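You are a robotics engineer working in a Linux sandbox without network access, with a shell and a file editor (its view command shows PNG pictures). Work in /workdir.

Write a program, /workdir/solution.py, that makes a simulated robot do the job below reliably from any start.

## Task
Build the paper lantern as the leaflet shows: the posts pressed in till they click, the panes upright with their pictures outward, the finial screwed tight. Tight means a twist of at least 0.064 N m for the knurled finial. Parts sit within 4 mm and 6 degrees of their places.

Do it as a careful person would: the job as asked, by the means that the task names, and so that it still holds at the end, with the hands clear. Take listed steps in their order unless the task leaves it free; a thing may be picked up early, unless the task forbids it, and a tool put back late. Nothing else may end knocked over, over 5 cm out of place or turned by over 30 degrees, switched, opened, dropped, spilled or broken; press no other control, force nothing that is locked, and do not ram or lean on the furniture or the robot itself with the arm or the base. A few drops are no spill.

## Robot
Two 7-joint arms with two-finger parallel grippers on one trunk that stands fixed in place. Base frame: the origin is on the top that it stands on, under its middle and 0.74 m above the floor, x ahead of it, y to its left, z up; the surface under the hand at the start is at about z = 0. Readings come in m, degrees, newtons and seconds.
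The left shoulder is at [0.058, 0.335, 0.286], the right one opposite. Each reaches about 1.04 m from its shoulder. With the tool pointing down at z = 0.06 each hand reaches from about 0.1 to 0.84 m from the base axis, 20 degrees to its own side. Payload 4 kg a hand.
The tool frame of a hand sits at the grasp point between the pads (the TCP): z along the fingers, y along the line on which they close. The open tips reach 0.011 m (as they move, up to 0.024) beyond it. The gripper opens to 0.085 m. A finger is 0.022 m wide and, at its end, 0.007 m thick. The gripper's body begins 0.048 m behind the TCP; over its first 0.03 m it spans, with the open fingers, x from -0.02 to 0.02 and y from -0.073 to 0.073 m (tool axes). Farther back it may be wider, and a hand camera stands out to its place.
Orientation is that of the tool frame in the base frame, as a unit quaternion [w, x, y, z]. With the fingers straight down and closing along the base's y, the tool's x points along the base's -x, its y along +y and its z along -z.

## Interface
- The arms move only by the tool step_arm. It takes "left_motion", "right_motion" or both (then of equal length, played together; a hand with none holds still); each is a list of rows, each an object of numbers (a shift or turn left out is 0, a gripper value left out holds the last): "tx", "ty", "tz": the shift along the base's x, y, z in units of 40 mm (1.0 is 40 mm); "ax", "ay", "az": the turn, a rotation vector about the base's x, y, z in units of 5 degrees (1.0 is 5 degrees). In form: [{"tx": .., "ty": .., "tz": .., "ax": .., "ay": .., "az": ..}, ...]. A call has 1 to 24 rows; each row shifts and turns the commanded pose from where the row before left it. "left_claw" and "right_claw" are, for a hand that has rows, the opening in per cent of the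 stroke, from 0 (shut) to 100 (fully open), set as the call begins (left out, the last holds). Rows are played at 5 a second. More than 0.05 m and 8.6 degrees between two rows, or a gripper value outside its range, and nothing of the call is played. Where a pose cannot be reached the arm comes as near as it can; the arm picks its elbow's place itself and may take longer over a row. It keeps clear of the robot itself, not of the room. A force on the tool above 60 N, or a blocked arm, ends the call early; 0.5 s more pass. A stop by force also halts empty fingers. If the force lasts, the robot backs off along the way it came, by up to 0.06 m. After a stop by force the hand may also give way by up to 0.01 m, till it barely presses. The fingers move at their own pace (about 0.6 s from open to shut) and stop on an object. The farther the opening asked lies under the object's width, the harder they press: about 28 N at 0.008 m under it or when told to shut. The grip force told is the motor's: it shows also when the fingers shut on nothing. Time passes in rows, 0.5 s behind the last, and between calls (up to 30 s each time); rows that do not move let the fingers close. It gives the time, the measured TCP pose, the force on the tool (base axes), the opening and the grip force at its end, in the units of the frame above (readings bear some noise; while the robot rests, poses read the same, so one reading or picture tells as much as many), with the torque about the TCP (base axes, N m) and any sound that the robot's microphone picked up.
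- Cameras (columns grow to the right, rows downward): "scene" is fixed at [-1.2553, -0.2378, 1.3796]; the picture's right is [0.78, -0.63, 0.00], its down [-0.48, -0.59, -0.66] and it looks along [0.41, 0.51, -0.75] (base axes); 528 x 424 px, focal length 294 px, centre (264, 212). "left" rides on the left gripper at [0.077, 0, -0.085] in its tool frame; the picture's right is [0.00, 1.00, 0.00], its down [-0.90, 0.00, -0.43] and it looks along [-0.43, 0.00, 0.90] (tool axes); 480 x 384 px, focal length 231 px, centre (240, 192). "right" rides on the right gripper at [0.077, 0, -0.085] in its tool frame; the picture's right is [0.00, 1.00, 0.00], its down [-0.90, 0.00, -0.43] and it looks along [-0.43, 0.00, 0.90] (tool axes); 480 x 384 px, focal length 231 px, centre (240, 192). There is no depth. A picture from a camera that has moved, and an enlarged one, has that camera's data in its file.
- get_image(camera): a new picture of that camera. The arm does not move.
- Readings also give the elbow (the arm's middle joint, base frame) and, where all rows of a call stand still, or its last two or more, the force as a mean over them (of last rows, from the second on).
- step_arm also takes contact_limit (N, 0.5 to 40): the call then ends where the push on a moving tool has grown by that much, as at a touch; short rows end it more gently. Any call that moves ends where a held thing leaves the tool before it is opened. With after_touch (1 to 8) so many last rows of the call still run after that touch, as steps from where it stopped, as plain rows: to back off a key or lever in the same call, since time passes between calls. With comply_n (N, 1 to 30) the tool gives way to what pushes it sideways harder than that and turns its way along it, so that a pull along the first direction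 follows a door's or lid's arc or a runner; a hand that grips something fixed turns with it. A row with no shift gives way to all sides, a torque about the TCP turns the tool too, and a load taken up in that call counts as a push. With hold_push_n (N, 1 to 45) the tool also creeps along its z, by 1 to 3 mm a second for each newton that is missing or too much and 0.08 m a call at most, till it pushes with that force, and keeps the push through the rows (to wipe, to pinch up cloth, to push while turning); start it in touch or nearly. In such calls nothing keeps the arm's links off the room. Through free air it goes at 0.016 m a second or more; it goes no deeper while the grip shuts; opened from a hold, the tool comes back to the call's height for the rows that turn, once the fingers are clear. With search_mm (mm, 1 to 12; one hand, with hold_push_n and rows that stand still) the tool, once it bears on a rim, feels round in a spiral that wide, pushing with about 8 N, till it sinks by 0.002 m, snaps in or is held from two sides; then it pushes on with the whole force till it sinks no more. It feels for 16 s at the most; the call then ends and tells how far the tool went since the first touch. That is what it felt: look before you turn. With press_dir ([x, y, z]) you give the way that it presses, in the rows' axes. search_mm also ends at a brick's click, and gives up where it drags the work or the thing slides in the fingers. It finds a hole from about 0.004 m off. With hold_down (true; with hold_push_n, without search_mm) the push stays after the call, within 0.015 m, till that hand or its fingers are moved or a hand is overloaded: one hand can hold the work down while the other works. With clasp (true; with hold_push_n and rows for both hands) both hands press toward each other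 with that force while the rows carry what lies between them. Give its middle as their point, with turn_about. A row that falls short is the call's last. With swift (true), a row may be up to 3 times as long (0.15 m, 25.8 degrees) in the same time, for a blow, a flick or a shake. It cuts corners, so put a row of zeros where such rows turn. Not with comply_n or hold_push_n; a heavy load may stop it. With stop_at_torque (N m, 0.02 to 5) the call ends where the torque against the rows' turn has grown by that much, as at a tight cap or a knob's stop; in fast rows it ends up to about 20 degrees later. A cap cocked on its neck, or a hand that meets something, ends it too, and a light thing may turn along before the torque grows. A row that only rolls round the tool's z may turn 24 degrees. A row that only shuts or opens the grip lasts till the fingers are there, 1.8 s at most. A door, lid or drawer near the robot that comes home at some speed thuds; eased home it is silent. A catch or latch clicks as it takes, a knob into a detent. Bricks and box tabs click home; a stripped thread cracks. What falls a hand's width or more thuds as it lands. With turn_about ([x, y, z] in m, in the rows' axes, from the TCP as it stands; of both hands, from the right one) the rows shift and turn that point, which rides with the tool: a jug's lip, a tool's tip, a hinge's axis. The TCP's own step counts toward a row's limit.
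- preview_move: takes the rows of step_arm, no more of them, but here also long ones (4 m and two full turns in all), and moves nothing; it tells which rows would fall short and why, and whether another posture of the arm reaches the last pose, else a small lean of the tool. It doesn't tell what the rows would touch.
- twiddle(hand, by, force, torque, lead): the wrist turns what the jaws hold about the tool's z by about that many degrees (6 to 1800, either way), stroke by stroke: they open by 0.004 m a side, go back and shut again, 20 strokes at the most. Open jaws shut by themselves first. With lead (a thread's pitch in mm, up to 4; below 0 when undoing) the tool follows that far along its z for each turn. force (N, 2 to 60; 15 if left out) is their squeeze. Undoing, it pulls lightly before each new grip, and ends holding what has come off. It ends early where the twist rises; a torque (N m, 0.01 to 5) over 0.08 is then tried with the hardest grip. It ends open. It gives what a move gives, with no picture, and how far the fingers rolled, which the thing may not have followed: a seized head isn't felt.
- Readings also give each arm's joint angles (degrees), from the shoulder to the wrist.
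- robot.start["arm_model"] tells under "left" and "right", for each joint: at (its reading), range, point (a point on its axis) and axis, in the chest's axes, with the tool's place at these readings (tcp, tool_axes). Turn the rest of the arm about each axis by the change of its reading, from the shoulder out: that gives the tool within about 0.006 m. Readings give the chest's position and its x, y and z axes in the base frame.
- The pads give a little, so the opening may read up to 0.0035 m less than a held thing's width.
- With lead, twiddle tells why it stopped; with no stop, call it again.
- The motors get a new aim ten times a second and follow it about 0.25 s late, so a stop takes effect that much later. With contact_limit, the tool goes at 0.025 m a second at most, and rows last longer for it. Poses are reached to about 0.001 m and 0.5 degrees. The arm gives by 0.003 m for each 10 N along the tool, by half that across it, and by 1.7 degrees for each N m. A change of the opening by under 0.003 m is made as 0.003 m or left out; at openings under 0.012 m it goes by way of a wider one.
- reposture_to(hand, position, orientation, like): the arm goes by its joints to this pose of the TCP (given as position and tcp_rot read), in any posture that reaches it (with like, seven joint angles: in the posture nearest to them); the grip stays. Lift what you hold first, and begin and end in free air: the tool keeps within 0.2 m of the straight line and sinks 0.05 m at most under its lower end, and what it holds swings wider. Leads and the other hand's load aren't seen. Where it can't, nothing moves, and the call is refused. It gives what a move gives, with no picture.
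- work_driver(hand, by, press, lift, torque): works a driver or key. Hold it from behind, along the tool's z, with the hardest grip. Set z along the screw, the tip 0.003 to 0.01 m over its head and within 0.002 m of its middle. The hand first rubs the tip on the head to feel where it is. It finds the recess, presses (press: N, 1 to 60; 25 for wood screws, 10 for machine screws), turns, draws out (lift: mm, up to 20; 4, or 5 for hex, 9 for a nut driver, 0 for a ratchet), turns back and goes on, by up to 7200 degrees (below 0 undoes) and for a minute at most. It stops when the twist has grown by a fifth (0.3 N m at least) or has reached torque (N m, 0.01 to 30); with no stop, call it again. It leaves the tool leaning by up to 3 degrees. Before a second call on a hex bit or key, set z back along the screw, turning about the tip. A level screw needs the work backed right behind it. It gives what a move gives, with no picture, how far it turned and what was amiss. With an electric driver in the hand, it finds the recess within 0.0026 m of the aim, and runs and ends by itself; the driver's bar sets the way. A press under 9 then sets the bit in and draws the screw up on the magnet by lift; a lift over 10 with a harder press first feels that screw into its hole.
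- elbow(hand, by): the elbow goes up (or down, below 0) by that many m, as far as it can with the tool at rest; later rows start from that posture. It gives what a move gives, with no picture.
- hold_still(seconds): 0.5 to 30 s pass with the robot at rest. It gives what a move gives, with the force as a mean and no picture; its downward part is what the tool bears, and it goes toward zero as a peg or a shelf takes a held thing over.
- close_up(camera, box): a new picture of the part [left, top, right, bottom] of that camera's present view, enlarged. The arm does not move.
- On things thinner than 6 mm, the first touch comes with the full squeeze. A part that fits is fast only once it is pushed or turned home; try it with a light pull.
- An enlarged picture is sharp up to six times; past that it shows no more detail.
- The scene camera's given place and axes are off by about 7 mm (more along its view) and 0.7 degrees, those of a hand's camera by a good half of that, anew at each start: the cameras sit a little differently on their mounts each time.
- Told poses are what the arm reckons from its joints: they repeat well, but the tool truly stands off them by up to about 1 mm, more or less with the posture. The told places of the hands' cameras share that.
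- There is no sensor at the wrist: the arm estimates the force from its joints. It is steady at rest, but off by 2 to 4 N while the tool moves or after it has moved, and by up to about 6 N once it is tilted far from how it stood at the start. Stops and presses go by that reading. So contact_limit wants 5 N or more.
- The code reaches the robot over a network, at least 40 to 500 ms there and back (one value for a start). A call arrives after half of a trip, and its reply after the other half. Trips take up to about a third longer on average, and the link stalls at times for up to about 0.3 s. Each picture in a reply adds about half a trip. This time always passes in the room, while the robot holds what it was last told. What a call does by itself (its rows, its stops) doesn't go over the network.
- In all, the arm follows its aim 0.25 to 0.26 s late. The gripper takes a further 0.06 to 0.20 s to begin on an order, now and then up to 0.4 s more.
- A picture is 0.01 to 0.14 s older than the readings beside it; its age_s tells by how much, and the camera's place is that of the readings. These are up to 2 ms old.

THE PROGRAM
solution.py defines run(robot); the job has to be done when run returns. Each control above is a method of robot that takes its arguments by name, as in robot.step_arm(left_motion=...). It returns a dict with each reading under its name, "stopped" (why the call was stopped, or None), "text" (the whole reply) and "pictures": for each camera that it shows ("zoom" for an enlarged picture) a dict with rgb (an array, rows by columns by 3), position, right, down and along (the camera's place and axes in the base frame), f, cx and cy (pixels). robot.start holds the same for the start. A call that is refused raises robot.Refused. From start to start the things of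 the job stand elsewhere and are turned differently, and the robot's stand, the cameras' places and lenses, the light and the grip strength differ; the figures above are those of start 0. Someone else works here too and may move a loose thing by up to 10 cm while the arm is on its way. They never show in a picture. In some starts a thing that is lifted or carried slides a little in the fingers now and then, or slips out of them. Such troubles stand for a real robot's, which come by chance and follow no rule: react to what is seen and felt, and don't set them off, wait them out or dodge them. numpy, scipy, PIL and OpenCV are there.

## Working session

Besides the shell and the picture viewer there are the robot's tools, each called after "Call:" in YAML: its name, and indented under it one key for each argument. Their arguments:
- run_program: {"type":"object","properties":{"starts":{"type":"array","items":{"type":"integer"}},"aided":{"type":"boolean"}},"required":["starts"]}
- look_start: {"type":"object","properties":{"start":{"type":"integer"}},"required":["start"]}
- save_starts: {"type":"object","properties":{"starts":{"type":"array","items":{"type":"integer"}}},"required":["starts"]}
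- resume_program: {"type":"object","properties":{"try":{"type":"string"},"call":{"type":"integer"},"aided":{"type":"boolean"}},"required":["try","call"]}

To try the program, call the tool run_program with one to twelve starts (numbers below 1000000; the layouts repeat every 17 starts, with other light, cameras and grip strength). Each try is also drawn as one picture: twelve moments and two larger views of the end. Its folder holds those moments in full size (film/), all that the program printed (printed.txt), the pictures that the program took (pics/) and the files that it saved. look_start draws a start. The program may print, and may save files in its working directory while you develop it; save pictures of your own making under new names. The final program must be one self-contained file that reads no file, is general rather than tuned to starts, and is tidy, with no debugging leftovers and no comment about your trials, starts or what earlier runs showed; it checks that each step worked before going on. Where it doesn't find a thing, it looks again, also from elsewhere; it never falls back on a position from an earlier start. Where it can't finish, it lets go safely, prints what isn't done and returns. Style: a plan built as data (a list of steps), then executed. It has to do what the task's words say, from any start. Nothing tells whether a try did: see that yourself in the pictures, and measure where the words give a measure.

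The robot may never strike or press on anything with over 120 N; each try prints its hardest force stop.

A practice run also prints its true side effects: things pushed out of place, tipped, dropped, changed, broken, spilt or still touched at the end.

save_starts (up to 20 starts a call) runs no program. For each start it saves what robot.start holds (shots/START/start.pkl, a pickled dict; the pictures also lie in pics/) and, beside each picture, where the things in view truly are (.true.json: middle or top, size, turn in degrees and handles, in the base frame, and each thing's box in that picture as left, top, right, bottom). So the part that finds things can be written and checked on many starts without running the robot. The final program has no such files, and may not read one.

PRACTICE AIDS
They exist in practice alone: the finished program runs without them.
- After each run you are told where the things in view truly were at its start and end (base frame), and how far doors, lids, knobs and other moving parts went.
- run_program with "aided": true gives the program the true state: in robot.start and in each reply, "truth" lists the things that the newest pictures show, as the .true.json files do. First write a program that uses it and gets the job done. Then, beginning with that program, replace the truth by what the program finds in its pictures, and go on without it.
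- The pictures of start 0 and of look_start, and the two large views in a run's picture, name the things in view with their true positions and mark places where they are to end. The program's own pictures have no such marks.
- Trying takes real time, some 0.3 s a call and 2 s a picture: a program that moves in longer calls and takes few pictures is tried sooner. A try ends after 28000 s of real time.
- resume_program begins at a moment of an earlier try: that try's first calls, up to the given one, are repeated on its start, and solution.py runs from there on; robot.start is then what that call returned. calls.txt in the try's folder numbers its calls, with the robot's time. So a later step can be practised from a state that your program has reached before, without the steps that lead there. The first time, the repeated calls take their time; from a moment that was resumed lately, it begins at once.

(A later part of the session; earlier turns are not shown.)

```bash
cd /workdir && cat src/40_scene.py
```

```text
# ---------------------------------------------------------------- the workplace

GOOD_FIT, CLEAR_FIT = 0.5, 0.7
VIEW_SPREAD = (0.4, 0.4, 0.4, 0.04, 0.04, 0.04)


class Terrain:
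    """The bare table, and heights to keep above: over clutter on it and over all beyond it."""

    CELL, CLUTTER, BEYOND = 0.01, 0.065, 0.3
    middle, radius = WORK_CENTRE, math.inf

    def __init__(self):
        ticks = np.arange(-0.95, 0.95, self.CELL)
        self.grid = np.dstack(np.meshgrid(ticks, ticks, [0.0])) + WORK_CENTRE
        self.bare = np.zeros(self.grid.shape[:2], bool)
        self.clutter, self.beyond = self.bare.copy(), self.bare.copy()
        self.height = np.zeros(self.bare.shape)

    def spread(self, cells):
        """Each cell's distance from the nearest of some cells."""
        return cv2.distanceTransform(np.uint8(~cells), cv2.DIST_L2, 3).clip(0, 1e3) * self.CELL

    def chart(self, views, things):
        table, seen = np.max([evidence([view], [view.depth_map(things)], "table", self.grid) for view in views], axis=0)
        self.bare = table > 0.5
        _, labels, stats, _ = cv2.connectedComponentsWithStats(np.uint8(self.spread(~self.bare) > 0.02))
        large = np.isin(labels, 1 + np.flatnonzero(stats[1:, cv2.CC_STAT_AREA] > 100))
        outline = cv2.convexHull(cv2.findNonZero(np.uint8(self.spread(large) <= 0.03)))
        self.beyond = cv2.fillConvexPoly(np.zeros(large.shape, np.uint8), outline, 1) == 0
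        self.clutter = (seen > 0) & ~self.bare & ~self.beyond
        self.discount(things)

    def discount(self, things):
        """Takes known things out of the clutter, and with them whatever is too small to count."""
        for thing in things:
            self.clutter &= thing.distance(self.grid + 0.012 * UP) > 0.03
        self.clutter &= self.spread(self.spread(~self.clutter) > 0.03) < 0.05
        self.height = np.maximum(self.CLUTTER * np.clip(1.5 - self.spread(self.clutter) / 0.02, 0, 1),
                                 np.minimum(6 * self.spread(~self.beyond), self.BEYOND))

    def match(self, thing):
        """The pose in which a large thing covers most of the clutter; None where it covers little."""
        count = math.ceil(thing.radius / self.CELL) + 3
        patch = np.dstack(np.meshgrid(*[np.arange(-count, count + 1) * self.CELL] * 2, [1 * MM]))
        best = 0.6, None
        for yaw in range(0, int(thing.period), 3):
            outside = thing.solids[0].distance(apply(turn(z=-yaw), patch))
            inner, ring = np.float32(outside < 0), np.float32((outside > 0) & (outside < 0.03))
            score = cv2.filter2D(np.float32(self.clutter), -1, inner / inner.sum() - 0.3 * ring / ring.sum())
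            peak = np.unravel_index(score.argmax(), score.shape)
            if score[peak] > best[0]:
                best = score[peak], shift(*self.grid[peak]) @ turn(z=yaw)
        return best[1]

    def cells(self, points):
        index = np.rint((points - self.grid[0, 0]) / self.CELL).astype(int).clip(0, len(self.grid) - 1)
        return index[..., 1], index[..., 0]

    def distance(self, points):
        return points[:, 2] - self.height[self.cells(points)]

    def spare(self):
        """How far each cell is from anything but bare table."""
        return self.spread(~self.bare | (self.height > 0))


class Workplace:
    """What is known of the things on the table, and the ways to look at and get about them."""

    def __init__(self, robot):
        self.rig = Rig(robot)
        self.base, self.leaflet = make_base(), make_leaflet()
        self.post_rack, self.pane_rack = make_post_rack(), make_pane_rack()
        self.posts = [make_post() for _ in SOCKETS]
        self.panes = {picture: Pane(picture, paint) for picture, paint in PANE_PAINTS.items()}
        self.tea_light, self.roof, self.finial = make_tea_light(), make_roof(), make_finial()
        self.parts = [*self.posts, self.tea_light, *self.panes.values(), self.roof, self.finial]
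        self.terrain = Terrain()

    def known(self, *but):
        """The things whose places are known, but for some and what they carry."""
        things = [self.base, self.leaflet, self.post_rack, self.pane_rack, *self.parts]
        return [t for t in things if t.pose is not None and t not in but and t.carrier not in but]

    def load(self, carrier):
        return [part for part in self.parts if part.pose is not None and part.carrier is carrier]

    # ------------------------------------------------------------ getting about

    def obstacles(self, hand):
        return self.known(hand) + self.rig.stand + self.rig.other(hand).body()

    def passable(self, hand, start, goals, opening):
        """Whether hand and load keep well off all things on the way through the goals."""
        things = self.known(hand) + [self.terrain]
        robot = self.rig.stand + self.rig.other(hand).body()
        poses = hand.route([start] + goals)[len(hand.route([start])) - 1:]
        ends = start, goals[-1]
        least_swing = min(0.14, *(hand.swing(pose) - MM for pose in ends))
        least_room = max(-4 * MM, min(0, *(clearance(p, opening, robot)[0] - MM for p in ends)))
        for a, b in zip(poses, poses[1:]):
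            offset, spin = difference(a, b)
            count = math.ceil(max(np.linalg.norm(offset) / 0.03, np.linalg.norm(spin) / 15, 1))
            for share in np.linspace(0, 1, count + 1):
                pose = moved(a, share * offset, share * spin)
                if hand.swing(pose) < least_swing:
                    return False
                if clearance(pose, opening, things)[0] < 0.02:
                    return False
                if clearance(pose, opening, robot)[0] < least_room:
                    return False
                if hand.held:
                    dots = apply(pose @ hand.held.pose, hand.held.solids[0].dots(0.012))
                    if room(dots, things).min() < 0.02 or room(dots, robot).min() < 0.005:
                        return False
        return True

    def way_to(self, hand, goal, opening, onward=()):
        """Poses that lead up, across and down to a goal, as low and straight as is safe."""
        start = hand.aim
        middle = (start[:3, 3] + goal[:3, 3]) / 2
        outward = unit((middle - hand.shoulder) * [1, 1, 0] + [0.03, 0, 0])
        halfway = hand.route([goal])
        halfway = halfway[(len(halfway) - 1) // 2]
        near, far = (moved(halfway, middle - halfway[:3, 3] + bulge * outward) for bulge in (0.1, 0.2))
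        detours = [[], [near], [far]]
        if max(start[2, 2], goal[2, 2]) > -0.95:
            detours[2:2] = [[plumb(pose) for pose in poses] for poses in ([start, goal], [start, near, goal])]
        for via in detours:
            refusals = 0
            for z in min(start[2, 3], goal[2, 3]) + np.array([0.0, 0.04, 0.08, 0.13, 0.19, 0.26, 0.34]):
                first, *across = [at_height(pose, max(z, pose[2, 3])) for pose in [start, *via, goal]]
                way = [first] * int(z > start[2, 3] + MM) + across + [goal] * int(z > goal[2, 3] + MM)
                if refusals < 2 and self.passable(hand, first, across, max(hand.opening, opening)):
                    if hand.can_follow(way + list(onward)):
                        return way
                    refusals += 1
        return []

    def travel(self, hand, goal, opening=None, onward=()):
        """Moves to a goal, if there is a safe way to it and the arm could go onward from there."""
        way = self.way_to(hand, goal, opening or 0.0, onward)
        if not way and hand.twisted:
            self.park(hand)
            way = self.way_to(hand, goal, opening or 0.0, onward)
        if way:
            hand.move(*way, opening=opening)
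        return bool(way)

    def must_travel(self, hand, goal):
        if not self.travel(hand, goal):
            self.park(self.rig.other(hand))
            self.park(hand)
            if not self.travel(hand, goal):
                raise Trouble(f"there is no free way for the {hand.name} hand")

    def rise(self, hand, height, step=0.015):
        """Lifts a hand straight up, or slantwise where the arm cannot go straight up."""
        slants = [(0, 0), *itertools.product((10, 25, 50), range(0, 360, 45))]
        goals = [moved(hand.aim, apply(turn(z=heading), [height * math.tan(math.radians(slant)), 0, height]))
                 for slant, heading in slants]
        hand.move(next((goal for goal in goals if hand.can_follow([goal])), goals[0]), step=step)

    def perch(self, hand, forward, sideways, lean=2.0):
        """A pose high over the table, with the camera looking toward the other arm."""
        return shift(forward, hand.side * sideways, 0.42) @ pointing_down(-90 * hand.side, lean)

    def park(self, hand):
        """Takes a hand out of the way, and its arm into an easy posture."""
        lantern = 0.0 if self.base.pose is None else hand.side * self.base.pose[1, 3]
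        goal = self.perch(hand, 0.37, max(0.57, lantern + 0.47))
        if gap(hand.pose, goal)[0] > 0.02:
            way = self.way_to(hand, goal, 0.0)
            if way:
                hand.move(*way)
            else:
                self.rise(hand, max(0.36 - hand.aim[2, 3], 0.0), 0.04)
                hand.untwist(goal)
        if hand.twisted:
            hand.untwist(goal)

    # ------------------------------------------------------------ looking

    def vantages(self, hand, points, distances, leans, ignored=()):
        """Poses from which a free hand sees the points, as (worth, heading, pose)."""
        target = (points.min(0) + points.max(0)) / 2
        obstacles = self.obstacles(hand)
        found = []
        for heading, distance, lean in itertools.product(range(0, 360, 20), distances, leans):
            pose = hand.viewpoint(target, distance, heading, lean)
            strain = hand.strain(pose)
            if strain < 0.85 and clearance(pose, STROKE, obstacles + [self.terrain])[0] > 0.025:
                eye = apply(pose, hand.camera[:3, 3])
                entries = [thing.entry(eye, points - eye) for thing in obstacles if thing not in ignored]
                seen = np.mean(np.min(entries, axis=0) > 0.98)
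                found.append((seen - 0.3 * strain - 0.6 * distance / distances[0], heading, pose))
        return found

    def tour(self, hand, things, distances, leans, earlier=(), along=np.zeros(3)):
        """Views of some things, one for each distance, from new headings or along a line."""
        points = np.vstack([thing.extent for thing in things])
        self.park(self.rig.other(hand))
        views, headings = [], [azimuth(view.camera[:3, 2]) for view in earlier]
        for distance in distances:
            def worth(vantage):
                apart = min([abs(wrap(vantage[1] - h)) for h in headings] + [100])
                facing = abs((vantage[2] @ hand.camera)[:3, 2] @ along)
                return vantage[0] + apart / 100 + 2 * facing - gap(hand.pose, vantage[2])[1] / 700

            vantages = self.vantages(hand, points, distance * np.array([1, 1.35, 1.8]), leans, things)
            for _, heading, pose in sorted(vantages, key=worth, reverse=True)[:4]:
                if self.travel(hand, pose, STROKE):
                    views.append(hand.look(points, 1.2 + 0.03 / np.ptp(points, axis=0).max()))
                    headings.append(heading)
                    break
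        return views

    def free_hands(self):
        return [hand for hand in self.rig.hands if not hand.held]

    def nearest_hand(self, point):
        """The free hand that works most easily over a point."""
        def unease(hand):
            return abs(np.linalg.norm((point - hand.shoulder)[:2]) - 0.36)
        return min(self.free_hands(), key=unease)

    def survey(self, forward=0.3):
        """Wide views of the whole work area from the free hands."""
        views = []
        for hand in sorted(self.rig.hands, key=lambda hand: -hand.side * hand.pose[1, 3]):
            self.park(hand)
        for hand in self.free_hands():
            for sideways, lean in ((0.52, 2.0), (0.12, 12.0)):
                if self.travel(hand, self.perch(hand, forward, sideways, lean), STROKE):
                    views.append(hand.look())
            self.park(hand)
        return views

    def spot(self, thing, views, centre, radius, rests, ruled_out=()):
        """Puts a thing where its colours are best seen; tells whether they are seen at all."""
        others = self.known(thing) + list(ruled_out)
        pose, score = max((search(views, thing, rest, centre, radius, others) for rest in rests),
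                          key=lambda found: found[1])
        if score > 0.08:
            thing.pose, thing.carrier, thing.askew = pose, None, False
        return score > 0.08

    def looseness(self, thing):
        """How far a thing at rest may be from where it is thought to be."""
        if thing.carrier is self.pane_rack:
            return 1.2, 1.5, 0.3, 0.3, 1.2, 1
        if thing.carrier is self.post_rack:
            return 1.5, 1.5, 0.3, 0.5, 0.5, 2.5
        if thing.holder:
            return 4, 1, 4, 2, 4, 2
        if thing.askew:
            return 2.5, 2.5, 2.5, 3, 3, 3
        yaw = 0 if thing.period == 1 and thing.upright else min(12.0, 0.25 / thing.radius)
        return 4.5, 4.5, 0.3, 0, 0, yaw

    def refine(self, thing, views, spread, reach):
        """Fits a thing to the views; gives the share of its outline that is really there."""
        unknowns = [Unknown(thing, spread, shift(*apply(thing.pose, thing.centre)))]
        unknowns += [Unknown(view, VIEW_SPREAD) for view in views[1:]]
        return fit(views, [thing], unknowns, self.known(thing) + self.load(thing), reach)[thing]

    def open_ground(self, points):
        """Which points lie on the table, and not under the leaflet."""
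        return ~self.terrain.beyond[self.terrain.cells(points)] & (self.leaflet.distance(points + MM * UP) > 0)

    def track_down(self, part, views, centre, radius, ruled_out=()):
        """Gives a part the pose, in any attitude, that suits the views best; tells how well."""
        stray = Stray(views, part, centre, radius, self.known(part) + list(ruled_out), self.open_ground)

        def trial():
            support = self.refine(part, views, self.looseness(part), 14 * MM)
            score = stray.score(part.pose)
            return support + score, support * (score > 0.08)

        poses = stray.poses(8)
        if not poses:
            return 0.0
        part.carrier, part.askew = None, True
        best_outcome([part, *views], poses, trial)
        return best_outcome([part, *views], slid(part.pose), trial)[1]

    def settle(self, part, views):
        """Gives a part the best pose of those in which it rests on the table; tells how well it suits."""
        centre = part.middle
        poses = [part.pose for rest in part.rests if self.spot(part, views, centre, 0.03, [rest])]
        if not poses:
            return 0.0
        return best_outcome([part, *views], poses, lambda: self.refine(part, views, self.looseness(part), 14 * MM))

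    def inspect(self, thing):
        """Looks closely where a thing seems to be; gives the views if it is there."""
        centre, distance = thing.middle, 0.19 + 1.2 * thing.radius
        hand = self.nearest_hand(centre)
        views = self.tour(hand, [thing, *self.load(thing)], (distance,) * 2, (-12, 5))
        if not views:
            return []
        if thing not in self.parts:
            support = self.refine(thing, views, self.looseness(thing), 14 * MM)
        else:
            support = 0.0 if thing.passing else self.settle(thing, views)
            if support < CLEAR_FIT:
                resting = support, thing.pose, False
                views += self.tour(hand, [thing], (distance,), (-25, -12), views)
                fallen = self.track_down(thing, views, centre, thing.radius + 0.04) - 0.05, thing.pose, True
                support, thing.pose, thing.askew = max(resting, fallen, key=lambda found: found[0])
        if support <= GOOD_FIT:
            return []
        self.terrain.discount([thing])
        if isinstance(thing, Pane):
            thing.doubtful = True
            self.read_picture(thing, views)
        return views

    def sightings(self, last):
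        """Views to search in, with the range: first around the last known place, then all over."""
        def around(point, views):
            area = fixed("area", [block(150, 150, (0, 40))], shift(*point[:2]))
            return views + self.tour(self.nearest_hand(point), [area], (0.4, 0.4), (0, 12), views)

        views = []
        for _ in range(2) if last is not None else ():
            views = around(last, views)
            yield views, last, 0.22
        yield self.survey(), WORK_CENTRE, WORK_RADIUS
        for aside in sorted((-0.45, -0.15, 0.15, 0.45), key=lambda y: abs(y if last is None else y - last[1])):
            point = WORK_CENTRE + [0, aside, 0]
            yield around(point, []), point, 0.26

    def locate(self, thing):
        """Finds a thing that is not where it was thought to be; gives close views of it."""
        believed = thing.pose
        last = thing.last_seen if believed is None else thing.middle
        for views, centre, radius in self.sightings(last):
            ruled_out = []

            def sighted():
                if thing in self.parts and radius < WORK_RADIUS:
                    return self.track_down(thing, views, centre, radius, ruled_out) > 0.4
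                return self.spot(thing, views, centre, radius, thing.rests, ruled_out)

            while len(ruled_out) < 2 and views and sighted():
                close = self.inspect(thing)
                if close:
                    return close
                ruled_out.append(fixed("mistake", thing.solids, thing.pose))
            thing.pose = believed
        raise Trouble(f"the {thing.name} is nowhere to be seen")

    def take_stock(self):
        """Finds all things roughly, in wide views."""
        views = self.survey()
        self.terrain.chart(views, [])
        self.leaflet.pose = self.terrain.match(self.leaflet)
        if self.leaflet.pose is None:
            raise Trouble("the leaflet is not to be seen")
        fit(views, [self.leaflet], [Unknown(self.leaflet, (6, 12, 0, 0, 0, 2))], (), 0.03, 4 * MM)
        for thing in (self.base, self.roof, self.pane_rack, self.post_rack, self.tea_light, self.finial):
            rests = thing.rests[:2 if thing is self.finial else 1]
            self.spot(thing, views, WORK_CENTRE, WORK_RADIUS, rests)
            for parts, rack, slots in self.racks():
                for part, slot in zip(parts, slots) if thing is rack and rack.pose is not None else ():
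                    part.pose, part.carrier = slot, rack
        self.terrain.chart(views, self.known())

    def free_spots(self, part):
        """Points on the bare table, well away from all things: a few in easy reach of each arm."""
        spare = self.terrain.spare()
        points, spare = self.terrain.grid[spare > 0.035], spare[spare > 0.035]
        for thing in self.known(part) + self.rig.stand:
            spare = np.minimum(spare, thing.distance(points + 0.012 * UP) - 0.03 * (thing is self.base))
        spots = []
        for hand in self.rig.hands:
            ahead, aside, _ = (points - hand.shoulder).T
            price = (((np.hypot(ahead, aside) - 0.4) / 0.15) ** 2 + np.arctan2(aside, ahead) ** 4
                     - np.minimum(spare, 0.09) / 0.03 + np.linalg.norm(points - self.base.middle, axis=1) / 0.4)
            price[spare < 0.035] = math.inf
            for _ in range(4):
                for spot in spots:
                    price[np.linalg.norm(points - spot, axis=1) < 0.07] = math.inf
                if price.min(initial=math.inf) < 2:
                    spots.append(points[price.argmin()])
        return spots

    def racks(self):
        return [(self.posts, self.post_rack, POST_SLOTS), (list(self.panes.values()), self.pane_rack, PANE_SLOTS)]

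    def base_in(self, view, rough):
        """The base's pose as one view alone shows it; None where it shows it badly."""
        base, others = self.base, self.known(self.base)
        base.pose, _ = search([view], base, np.eye(4), rough[:3, 3], 0.03, others)
        fit([view], [base], [Unknown(base, (5, 5, 5, 0, 0, 3))], others, 16 * MM)
        mark = base.marks[0].dots(4 * MM) * [1, 0.8, 1]
        mark[:, 0] = 0.5 * (mark[:, 0] + mark[:, 0].mean())
        poses = [base.pose @ turn(z=angle) for angle in SQUARE]
        whiteness = [coverage(view, apply(pose, mark), "white", ())[0] for pose in poses]
        base.pose = poses[int(np.argmax(whiteness))]
        support = fit([view], [base], [Unknown(base, (2, 2, 2, 0.3, 0.3, 1))], others)[base]
        found, base.pose = base.pose, rough
        return found if max(whiteness) > 0.3 and support > 0.6 else None

    def calibrate(self, name):
        """Learns how a hand's camera sits on its mount, from views of the base all round."""
        hand, base = next(hand for hand in self.rig.hands if hand.name == name), self.base
        hand.lens.pose = np.eye(4)
        if base.pose is None:
            self.locate(base)
        views = self.tour(hand, [base], (0.24, 0.34, 0.24, 0.3), (0, 12))
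        found = [(view, self.base_in(view, base.pose)) for view in views]
        found = [(view, pose) for view, pose in found if pose is not None]
        if len(found) >= 3:
            views, poses = zip(*found)
            terms = np.vstack([np.hstack([np.eye(3, 2), -view.camera[:3, :3]]) for view in views] + [0.1 * np.eye(5)[2:]])
            places = np.concatenate([pose[:3, 3] for pose in poses] + [np.zeros(3)])
            solution = np.linalg.lstsq(terms, places, rcond=None)[0]
            base.pose, hand.lens.pose = shift(*solution[:2]) @ turn(z=azimuth(poses[0][:3, 0])), shift(*solution[2:])
            unknowns = [Unknown(base, (3, 3, 0, 0, 0, 1), roam=0), Unknown(hand.lens, (2, 2, 3, 0.5, 0.5, 0.5), roam=0)]
            unknowns += [Unknown(view, VIEW_SPREAD, roam=4) for view in views]
            support = fit(views, [base], unknowns, self.known(base), 8 * MM, 1.2 * MM)[base]
            if support > 0.65 and max(gap(view.pose, unknown.start)[0] for view, unknown in zip(views, unknowns[2:])) < 2 * MM:
                return
        hand.lens.pose = np.eye(4)
        self.locate(base)
        raise Trouble("the views of the base do not agree")

    def read_rack(self, parts, rack, slots):
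        """Finds which of the parts stands in which slot of their rack, and which way round."""
        views = (rack.pose is not None and self.inspect(rack)) or self.locate(rack)
        flat = rack is self.pane_rack
        dummies = [fixed("slot", parts[0].solids, rack.pose @ slot) for slot in slots]
        if flat:
            views += self.tour(self.nearest_hand(rack.middle), dummies, (0.36,), (-25, -10), along=rack.pose[:3, 0])
        free = list(dummies)
        lost = [part for part in parts if part.pose is None]
        for part in self.load(rack) + lost:
            shares = [face_shares(dummy, part.paint, views, dummies) for dummy in free]
            shares = [np.average(share, weights=np.abs(weight) + 1e-6) for share, weight in shares]
            if max(shares, default=0.0) > 0.2:
                part.pose, part.carrier = inverse(rack.pose) @ free.pop(int(np.argmax(shares))).pose, rack
            elif part.carrier is rack:
                part.forget()
        standing = self.load(rack)
        spread = (0.6, 1.5, 0.3, 0.3, 3, 0.7) if flat else (0.7, 0.7, 0.3, 0.7, 0.7, 2)
        support = fit(views, standing, [Unknown(part, spread) for part in standing], self.known(), 8 * MM)
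        for pane in standing if flat else ():
            self.read_picture(pane, views)
            pane.doubtful = False
        for part in standing:
            if part in lost and part.last_seen is not None and support[part] < GOOD_FIT:
                part.pose = part.carrier = None

    def strip(self, pane, pose, height, paint, views):
        """The share of a paint in a level strip on the picture side of a pane at some pose."""
        points = np.array(list(itertools.product([-1.2], range(-28, 29, 7), height + np.array([-3, 0, 3]))))
        facing = [view for view in views if unit(pane.middle - view.eye) @ pose[:3, 0] > 0.3]
        sights = [coverage(view, apply(pose, points * MM), paint, self.known(pane)) for view in facing]
        return np.mean([share for share, visible in sights if visible > 0.5] or [0.0])

    def read_picture(self, pane, views):
        """Turns a pane's pose so that its picture, and the snow under that, are where they are seen."""
        def snow(pose):
            return self.strip(pane, pose, 7, "paper", views) - self.strip(pane, pose, 7, pane.paint, views)

        figure, weight = face_shares(pane, None, views, self.known())
        plain_back = (1 - np.minimum(figure / 0.14, 2)) @ weight / (np.abs(weight).sum() + 0.05)
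        snows = np.array([snow(pane.world @ symmetry) for symmetry in pane.symmetries])
        scores = [snows[index] + plain_back * symmetry[0, 0] + 0.25 * (index == 0) + 0.1 * symmetry[2, 2]
                  for index, symmetry in enumerate(pane.symmetries)]
        pane.pose = pane.pose @ pane.symmetries[np.argmax(scores)]
        pane.doubtful = pane.doubtful and snows[np.argmax(scores)] < 0.3

    def shows_top(self, pane, views):
        """Whether a pane's colour is seen to end at its top, from either side."""
        return any(self.strip(pane, pose, 96, pane.paint, views) - self.strip(pane, pose, 111, pane.paint, views) > 0.3
                   for pose in (pane.world, pane.world @ turn(z=180)))
```

```bash
cd /workdir && sed -n 1,400p src/50_job.py
```

```text
# ---------------------------------------------------------------- the job

HOVER = 0.07
RELEASE = 0.014
PANE_ENTRY = 107 * MM
SEAT_TOLERANCE = (3 * MM, 4.5)
TIGHT = 0.1


class Job(Workplace):
    """Takes the parts and fits them to the lantern."""

    def __init__(self, robot):
        super().__init__(robot)
        self.clicked = set()

    # ------------------------------------------------------------ taking a part

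    def unease(self, hand, pose):
        """The price of a tool pose for the arm; infinite where it cannot be reached."""
        tilt = angle_between(pose[:3, 2], -UP)
        if tilt > 92 or (strain := max(hand.strain(pose), hand.strain(raised(pose, 0.1)))) > 0.92:
            return math.inf
        reach, _, roll, _ = hand.posture(pose)
        return strain + ((reach - 0.43) / 0.3) ** 2 + (roll / 400) ** 2 + tilt / 90 + (tilt / 60) ** 2

    def crowding(self, poses, openings, obstacles):
        """The price of tool poses for their nearness to obstacles; infinite where they touch."""
        least = math.inf
        for pose, opening in itertools.product(poses, openings):
            anywhere, body = clearance(pose, opening, obstacles)
            if anywhere < 0:
                return math.inf
            least = min(least, body)
        return max(0.0, 1.0 - least / 0.015)

    def bystanders(self, hand, part):
        """All that a hand has to keep off while it works with a part."""
        return self.known(part) + self.rig.stand + [self.terrain, self.rig.other(hand).parked]

    def taking_price(self, hand, part, grasp):
        pose, others = grasp.on(part), self.bystanders(hand, part)
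        coming = [pose @ shift(z=-back) for back in (0, 0.03, HOVER)]
        giver = part.holder.body() if part.holder else []
        snug = grasp.width + 5 * MM
        return max(self.crowding(coming, (snug, grasp.open_width), others + [part] + giver),
                   self.crowding([raised(pose, 0.04), raised(pose, 0.1)], [snug], others))

    def putting_price(self, hand, part, grasp, place):
        poses = [raised(place @ grasp.pose, height) for height in (0, 0.03, 0.07, 0.12)]
        others = self.bystanders(hand, part) + [fixed(part.name, part.solids, place)]
        return self.crowding(poses, (grasp.width + 5 * MM, grasp.width + RELEASE), others)

    def grasp_plans(self, part, grasps, places):
        """Hands, grasps and places for taking a part and putting it there, the easiest first.

        The costly checks for room are made only for the plans that get to the head of the queue.
        """
        queue, serial = [], itertools.count()

        def offer(price, *plan):
            if price < math.inf:
                heapq.heappush(queue, (price, next(serial), plan))

        for hand, grasp in itertools.product(self.free_hands(), grasps):
            skew = 0.0 if part.holder else 6 * (part.world @ grasp.pose)[2, 1] ** 2
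            offer(grasp.price + self.unease(hand, grasp.on(part)) + skew, hand, grasp, None, False)
        while queue:
            price, _, (hand, grasp, place, checked) = heapq.heappop(queue)
            if checked:
                yield hand, grasp, place
            elif place is not None:
                offer(price + self.putting_price(hand, part, grasp, place), hand, grasp, place, True)
            else:
                price += self.taking_price(hand, part, grasp)
                for place in places if price < math.inf else ():
                    effort = self.unease(hand, place @ grasp.pose) + gap(part.world, place)[1] / 900
                    offer(price + effort, hand, grasp, place, False)

    def hover_over(self, part, grasps, places):
        """Brings a hand over a part by the easiest plan that its arm can see through."""
        tries = collections.Counter()
        for hand, grasp, place in self.grasp_plans(part, grasps, places):
            kind = hand, grasp.pose[:3, :3].tobytes()
            tries[kind] += 1
            if tries[kind] > 3:
                continue
            if len(tries) > 10:
                break
            if not part.holder:
                self.park(self.rig.other(hand))
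            taking, putting = grasp.on(part), place @ grasp.pose
            onward = [taking, raised(taking, 0.08), raised(putting, 0.08), putting]
            if self.travel(hand, taking @ shift(z=-HOVER), grasp.open_width, onward):
                return hand, grasp, place
        raise NoGrasp(f"no hand can take the {part.name} where it is")

    def refind(self, part):
        """Looks for a part again: first on the lantern or in the rack that it belongs to."""
        if part.holder:
            raise Trouble(f"the {part.name} is not seen where the other hand holds it")
        if part.carrier is self.base:
            self.find_lantern()
            if self.seen_in_place(part, self.close_views(part)):
                return
        for parts, rack, slots in self.racks():
            if part in parts:
                self.read_rack(parts, rack, slots)
                if part.carrier is rack:
                    return
        part.forget()
        self.locate(part)

    def recheck(self, hand, part):
        """How far the hand's camera finds a part from where it was thought to be."""
        expected = part.pose
        view = hand.look(part.extent, 1.15 + 0.015 / part.radius)
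        if self.refine(part, [view], self.looseness(part), 10 * MM) < GOOD_FIT:
            part.pose = expected
            return math.inf
        return gap(expected, part.pose)[0]

    def approach(self, part, grasps, places):
        """Brings the open fingers around a part; gives the hand, the grasp and the place."""
        if part.pose is None:
            self.refind(part)
        for _ in range(5):
            hand, grasp, place = self.hover_over(part, grasps, places())
            miss = self.recheck(hand, part)
            if miss < 8 * MM:
                goal = grasp.on(part)
                hand.move(goal @ shift(z=-0.045), step=0.02)
                if hand.feel(goal, step=5 * MM, force=9.0):
                    miss = math.inf
                else:
                    hand.home_in(goal, [0, 0, 0.01], 0.8 * MM)
                    miss = self.recheck(hand, part)
                if miss < 5 * MM:
                    return hand, grasp, place
                hand.move(goal @ shift(z=-HOVER), step=0.02)
            if miss == math.inf:
                self.refind(part)
        raise Trouble(f"the fingers do not get around the {part.name}")

    def take(self, part, grasps, places):
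        """Takes a part from where it rests, or from the other hand.

        Gives the place, of those that are alike, that suits the grasp.
        """
        hand, grasp, place = self.approach(part, grasps, places)
        if grasp.plunge:
            hand.feel(hand.aim @ shift(z=grasp.plunge), step=2 * MM, force=5.0)
        hand.set_opening(grasp.clasp)
        if not hand.holds(grasp):
            self.back_off(hand, grasp)
            if not part.holder:
                part.forget()
            raise Trouble(f"the fingers missed the {part.name}")
        giver, passing = part.holder, part.grasp
        part.pose, part.carrier, hand.held = inverse(grasp.pose), hand, part
        part.grasp, part.askew, part.presumed = grasp, False, False
        if giver:
            giver.held = None
            self.back_off(giver, passing)
            self.park(giver)
        else:
            self.draw_out(hand)
        return place

    def back_off(self, hand, grasp):
        hand.set_opening(grasp.open_width)
        hand.move(hand.aim @ shift(z=-HOVER), step=0.02)

    def draw_out(self, hand):
        """Slowly lifts the held part clear of all things; one that leans in a slot is set straight."""
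        part = hand.held
        pose, dots = hand.aim @ part.pose, part.solids[0].dots(0.012)
        if pose[2, 2] > 0.99:
            pose = moved(pose, spin=np.degrees(np.cross(pose[:3, 2], UP)))
        lift = 0.03
        while lift < 0.13 and room(apply(raised(pose, lift), dots), self.known(hand)).min() < 5 * MM:
            lift += 0.01
        way = [raised(pose, height) @ part.grasp.pose for height in (4 * MM, lift)]
        if hand.can_follow(way + [raised(way[-1], 0.05)]):
            hand.move(*way, step=0.01)
        else:
            self.rise(hand, lift, 0.01)

    # ------------------------------------------------------------ getting a better hold

    def standing_places(self, part):
        return [shift(*spot) @ turn(z=angle) for spot in self.free_spots(part) for angle in ROUND]

    def lying_places(self, part):
        """Poses for a part on the free table from which a slanted hand takes it most easily."""
        rest = part.resting(90)
        tools = [rest @ grasp.pose for grasp in part.grasps]
        tools = [tool for tool in tools if angle_between(tool[:3, 2], -np.array([1, 0, 1])) < 5]

        def price(spot):
            return min(self.unease(hand, spot @ tool)
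                       + self.crowding([raised(spot @ tool, 5 * MM)], [STROKE], self.bystanders(hand, part))
                       for hand in self.rig.hands for tool in tools)

        return [spot @ rest for spot in sorted(self.standing_places(part), key=price)[:8]]

    def set_down(self, hand, place):
        self.must_travel(hand, raised(place, 0.04) @ inverse(hand.held.pose))
        self.lower(hand, raised(place, -1.5 * MM), force=10.0)
        self.let_go(hand, place, None)

    def put_away(self, hand):
        """Sets the held part down on a free spot of the table."""
        part = hand.held
        places = [spot @ part.resting(tilt) for spot in self.standing_places(part) for tilt in (0, 90, -90)]

        def price(place):
            tool = place @ inverse(part.pose)
            return (self.unease(hand, tool)
                    + self.crowding([raised(tool, 3 * MM)], [hand.opening], self.bystanders(hand, part)))

        if min(map(price, places), default=math.inf) == math.inf:
            raise Trouble(f"there is no free spot for the {part.name}")
        self.set_down(hand, min(places, key=price))

    def put_straight_down(self, hand):
        hand.resync()
        hand.feel(raised(hand.aim, -hand.held.extent[:, 2].min()), step=5 * MM)
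        self.let_go(hand, hand.held.world, None)

    def rearrange(self, part):
        """Takes a part to a free spot: standing if a hand can do that, else lying more handily."""
        try:
            place = self.take(part, part.grasps, lambda: self.standing_places(part))
        except NoGrasp:
            place = self.take(part, part.grasps, lambda: self.lying_places(part))
        self.set_down(part.holder, place)
        if not self.inspect(part):
            self.locate(part)

    def slides(self, part):
        """Level shifts that meet no obstacle and give a lying part more room, the best first."""
        others = self.known(part) + self.rig.stand + [self.terrain]
        dots = apply(raised(part.world, 2 * MM), part.solids[0].dots(0.01))
        least = min(room(dots, others).min(), 0.0) - 2.5 * MM
        body = self.known(part) + self.rig.stand

        def price(offset):
            flat = (dots + offset) * [1, 1, 0]
            low = min(thing.distance(flat + 0.01 * UP).min() for thing in body)
            high = room(np.array([(part.middle + offset) * [1, 1, 0] + 0.1 * UP]), others)[0]
            return max(0.03 - low, 0) / 0.015 + max(0.1 - high, 0) / 0.02 + np.linalg.norm(offset) / 0.1

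        found, angles = [], range(0, 360, 15)
        if part.period == 1:
            # A round part would roll away unless it is slid along its axis.
            angles = [] if part.upright else azimuth(part.world[:3, 2]) + np.array([-10, 10, 170, 190])
        for angle in angles:
            for length in np.arange(1, 16) * 0.01:
                offset = apply(turn(z=angle), [length, 0, 0])
                if room(dots + offset, others).min() < least or (part.middle + offset)[0] < 0.12:
                    break
                if price(offset) < price(0 * offset) - 0.3:
                    found.append((price(offset), offset))
        return [offset for _, offset in sorted(found, key=lambda pair: pair[0])]

    def drag_plans(self, part):
        """Hands and tool poses for pressing on a lying part with shut fingers, with the shifts."""
        sky, dots = part.middle + UP, gripper_dots(0)[0]
        spots = part.centre + np.array([(0, 0, 0), (0, 0, 1), (0, 0, -1), (0, 1, 0), (0, -1, 0)]) * (
            0.6 * (part.corners.max(0) - part.centre))
        rays = apply(part.world, spots) - sky
        starts = []
        for spot, depth, ray in zip(spots, part.entry(sky, rays), rays):
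            if depth == math.inf:
                continue
            for heading, lean, side in itertools.product(ROUND, (0, 20, 40), (-20, 0, 20)):
                attitude = pointing_down(heading, -lean) @ turn(x=side)
                tips = apply(attitude, dots)
                tool = shift(*sky + depth * ray - tips[tips[:, 2] < tips[:, 2].min() + MM].mean(axis=0)) @ attitude
                starts += [(self.unease(hand, tool) + np.linalg.norm(spot - part.centre) / 0.04, hand, tool)
                           for hand in self.rig.hands]
        starts = [start[1:] for start in sorted(starts, key=lambda start: start[0]) if start[0] < math.inf]
        clear = (start for start in starts if self.crowding(
            [raised(start[1], MM), raised(start[1], 0.05)], [0.0], self.bystanders(start[0], part)) < 1)
        starts, drop = list(itertools.islice(clear, 40)), part.extent[:, 2].min()
        for offset, (hand, tool) in itertools.product(self.slides(part)[:30], starts):
            way = [moved(tool, share * offset - share * drop * UP) for share in (0.25, 0.5, 0.75, 1)]
            others = self.bystanders(hand, part)
            if self.unease(hand, way[-1]) < math.inf and all(clearance(pose, 0.0, others)[1] > 0 for pose in way):
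                yield hand, tool, offset

    def drag_clear(self, part):
        """Slides a part that lies too close to other things, under the shut fingers."""
        for hand, tool, offset in itertools.islice(self.drag_plans(part), 0, 40, 5):
            self.park(self.rig.other(hand))
            if self.travel(hand, raised(tool, 0.05), 0.0, [tool, moved(tool, offset)]):
                hand.move(raised(tool, 0.012), step=0.02)
                hand.feel(raised(tool, -5 * MM), step=2 * MM, force=5.0)
                hand.press(7)
                hand.press(7, hand.rows([moved(hand.aim, offset)], 4 * MM))
                hand.move(raised(hand.aim, 0.06), step=0.015)
                part.pose = moved(part.pose, offset)
                self.locate(part)
                return
        raise NoGrasp(f"the {part.name} cannot be slid clear")

    def present(self, hand):
        """Holds a part between the arms: its top toward the other hand, or else its picture."""
        part, taker = hand.held, self.rig.other(hand)
        others, sight = self.bystanders(hand, part), unit(np.array([0.0, taker.side, 0.7]))
        wanted = [grasp.pose for grasp in part.steep_grasps if not grasp.price]
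        points = np.array(list(itertools.product((0.3, 0.42), (-0.1, 0.0, 0.1), (0.22, 0.28))))
        attitudes = [turn(z=taker.side * heading) @ turn(y=180 - tilt) @ turn(z=roll)
                     for heading in (45, 90) for tilt in (0, 45, 70, 90) for roll in ROUND]

        def price(tool):
            place, effort = tool @ part.pose, self.unease(hand, tool)
            if effort < math.inf and part.doubtful:
                return effort + 20 * max(0.0, 0.6 + place[:3, 0] @ sight)
            return effort + min(self.unease(taker, place @ pose) for pose in wanted)

        self.park(taker)
        tools = [shift(*point - apply(attitude @ part.pose, part.centre)) @ attitude
                 for point in points[room(points, others) > part.radius] for attitude in attitudes]
        for tool in sorted(tools, key=price)[:20]:
            back = tool @ shift(z=-HOVER)
            if self.crowding([raised(tool, -0.02), back], [STROKE], others) < 1 and self.travel(hand, tool, None, [back]):
                return
        raise Trouble(f"the {part.name} cannot be held out")

    def hold_out(self, part):
        """Holds a part out for the other hand, and measures it there."""
        hand = part.holder
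        for _ in range(4):
            self.present(hand)
            views = [hand.look(part.extent, 1.3)] + self.watch(hand, part.extent, [(0, hand.side)])
            self.park(self.rig.other(hand))
            if best_outcome([part, *views], slid(part.pose),
                            lambda: self.refine(part, views, (3, 3, 3, 4, 4, 4), 12 * MM)) < GOOD_FIT:
                raise Trouble(f"the {part.name} is not seen clearly in the fingers")
            if not part.doubtful:
                return
            self.read_picture(part, views)
            part.grasp = min(part.passing, key=lambda grasp: np.dot(gap(grasp.pose, inverse(part.pose)), (1, MM)))
            if part.ready:
                return
        raise Trouble(f"the picture on the {part.name} cannot be made out")

    def hand_round(self, part):
        """Takes a part by any hold that serves, so that the other hand can take a better one."""
        self.take(part, part.passing, lambda: [raised(part.world, 0.1)])
        self.hold_out(part)

    # ------------------------------------------------------------ lining it up

    def anchor(self):
        """The frame that the next part is fitted to, and the things that show where it is."""
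        if self.roof.carrier is self.base:
            return self.roof, [self.roof]
        return self.base, [self.base] + [post for post in self.posts if post.carrier is self.base]

    def find_lantern(self):
        """Finds the lantern after it has been moved."""
        before = self.base.pose
        self.locate(self.base)
        self.base.pose = min((self.base.pose @ turn(z=angle) for angle in SQUARE), key=lambda pose: gap(before, pose)[1])

    def watch(self, hand, points, directions):
        """The other hand's view of some points, best in one of some directions."""
        observer = self.rig.other(hand)

        def worth(vantage):
            seen, heading, pose = vantage
            facing = max(math.cos(math.radians(heading - azimuth(way))) for way in directions)
            return seen + 0.6 * facing + 0.3 * (gap(observer.pose, pose)[0] < 0.02)

        vantages = self.vantages(observer, points, (0.38, 0.46), (-30, -15), [hand.held])
        for _, _, pose in sorted(vantages, key=worth, reverse=True)[:5]:
            if gap(observer.pose, pose)[0] < 0.02 or self.travel(observer, pose, STROKE):
                return [observer.look(points, 1.2)]
        return []

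    def surroundings(self, part, place):
        """The points that a picture of a part over its place should hold."""
        seat = apply(self.base.world @ place, part.corners)
        level = max(seat[:, 2].min(), min(seat[:, 2].max(), part.extent[:, 2].min() - 0.015))
        rim = apply(self.base.world @ place, block(*(np.abs(part.corners[:, :2]).max(0) / MM + 22), 1).corners)
        return np.vstack([part.extent, rim * [1, 1, 0] + level * UP])

    def measure(self, hand, views):
        """Fits the held part and the lantern to the views, of which the first is the hand's own.

        The part may have slid up or down in the fingers, so the fit starts from several heights.
        """
        part, (anchor, marks) = hand.held, self.anchor()
        taken = inverse(part.grasp.pose)

        def trial():
            slide = gap(part.pose, taken)[0]
```

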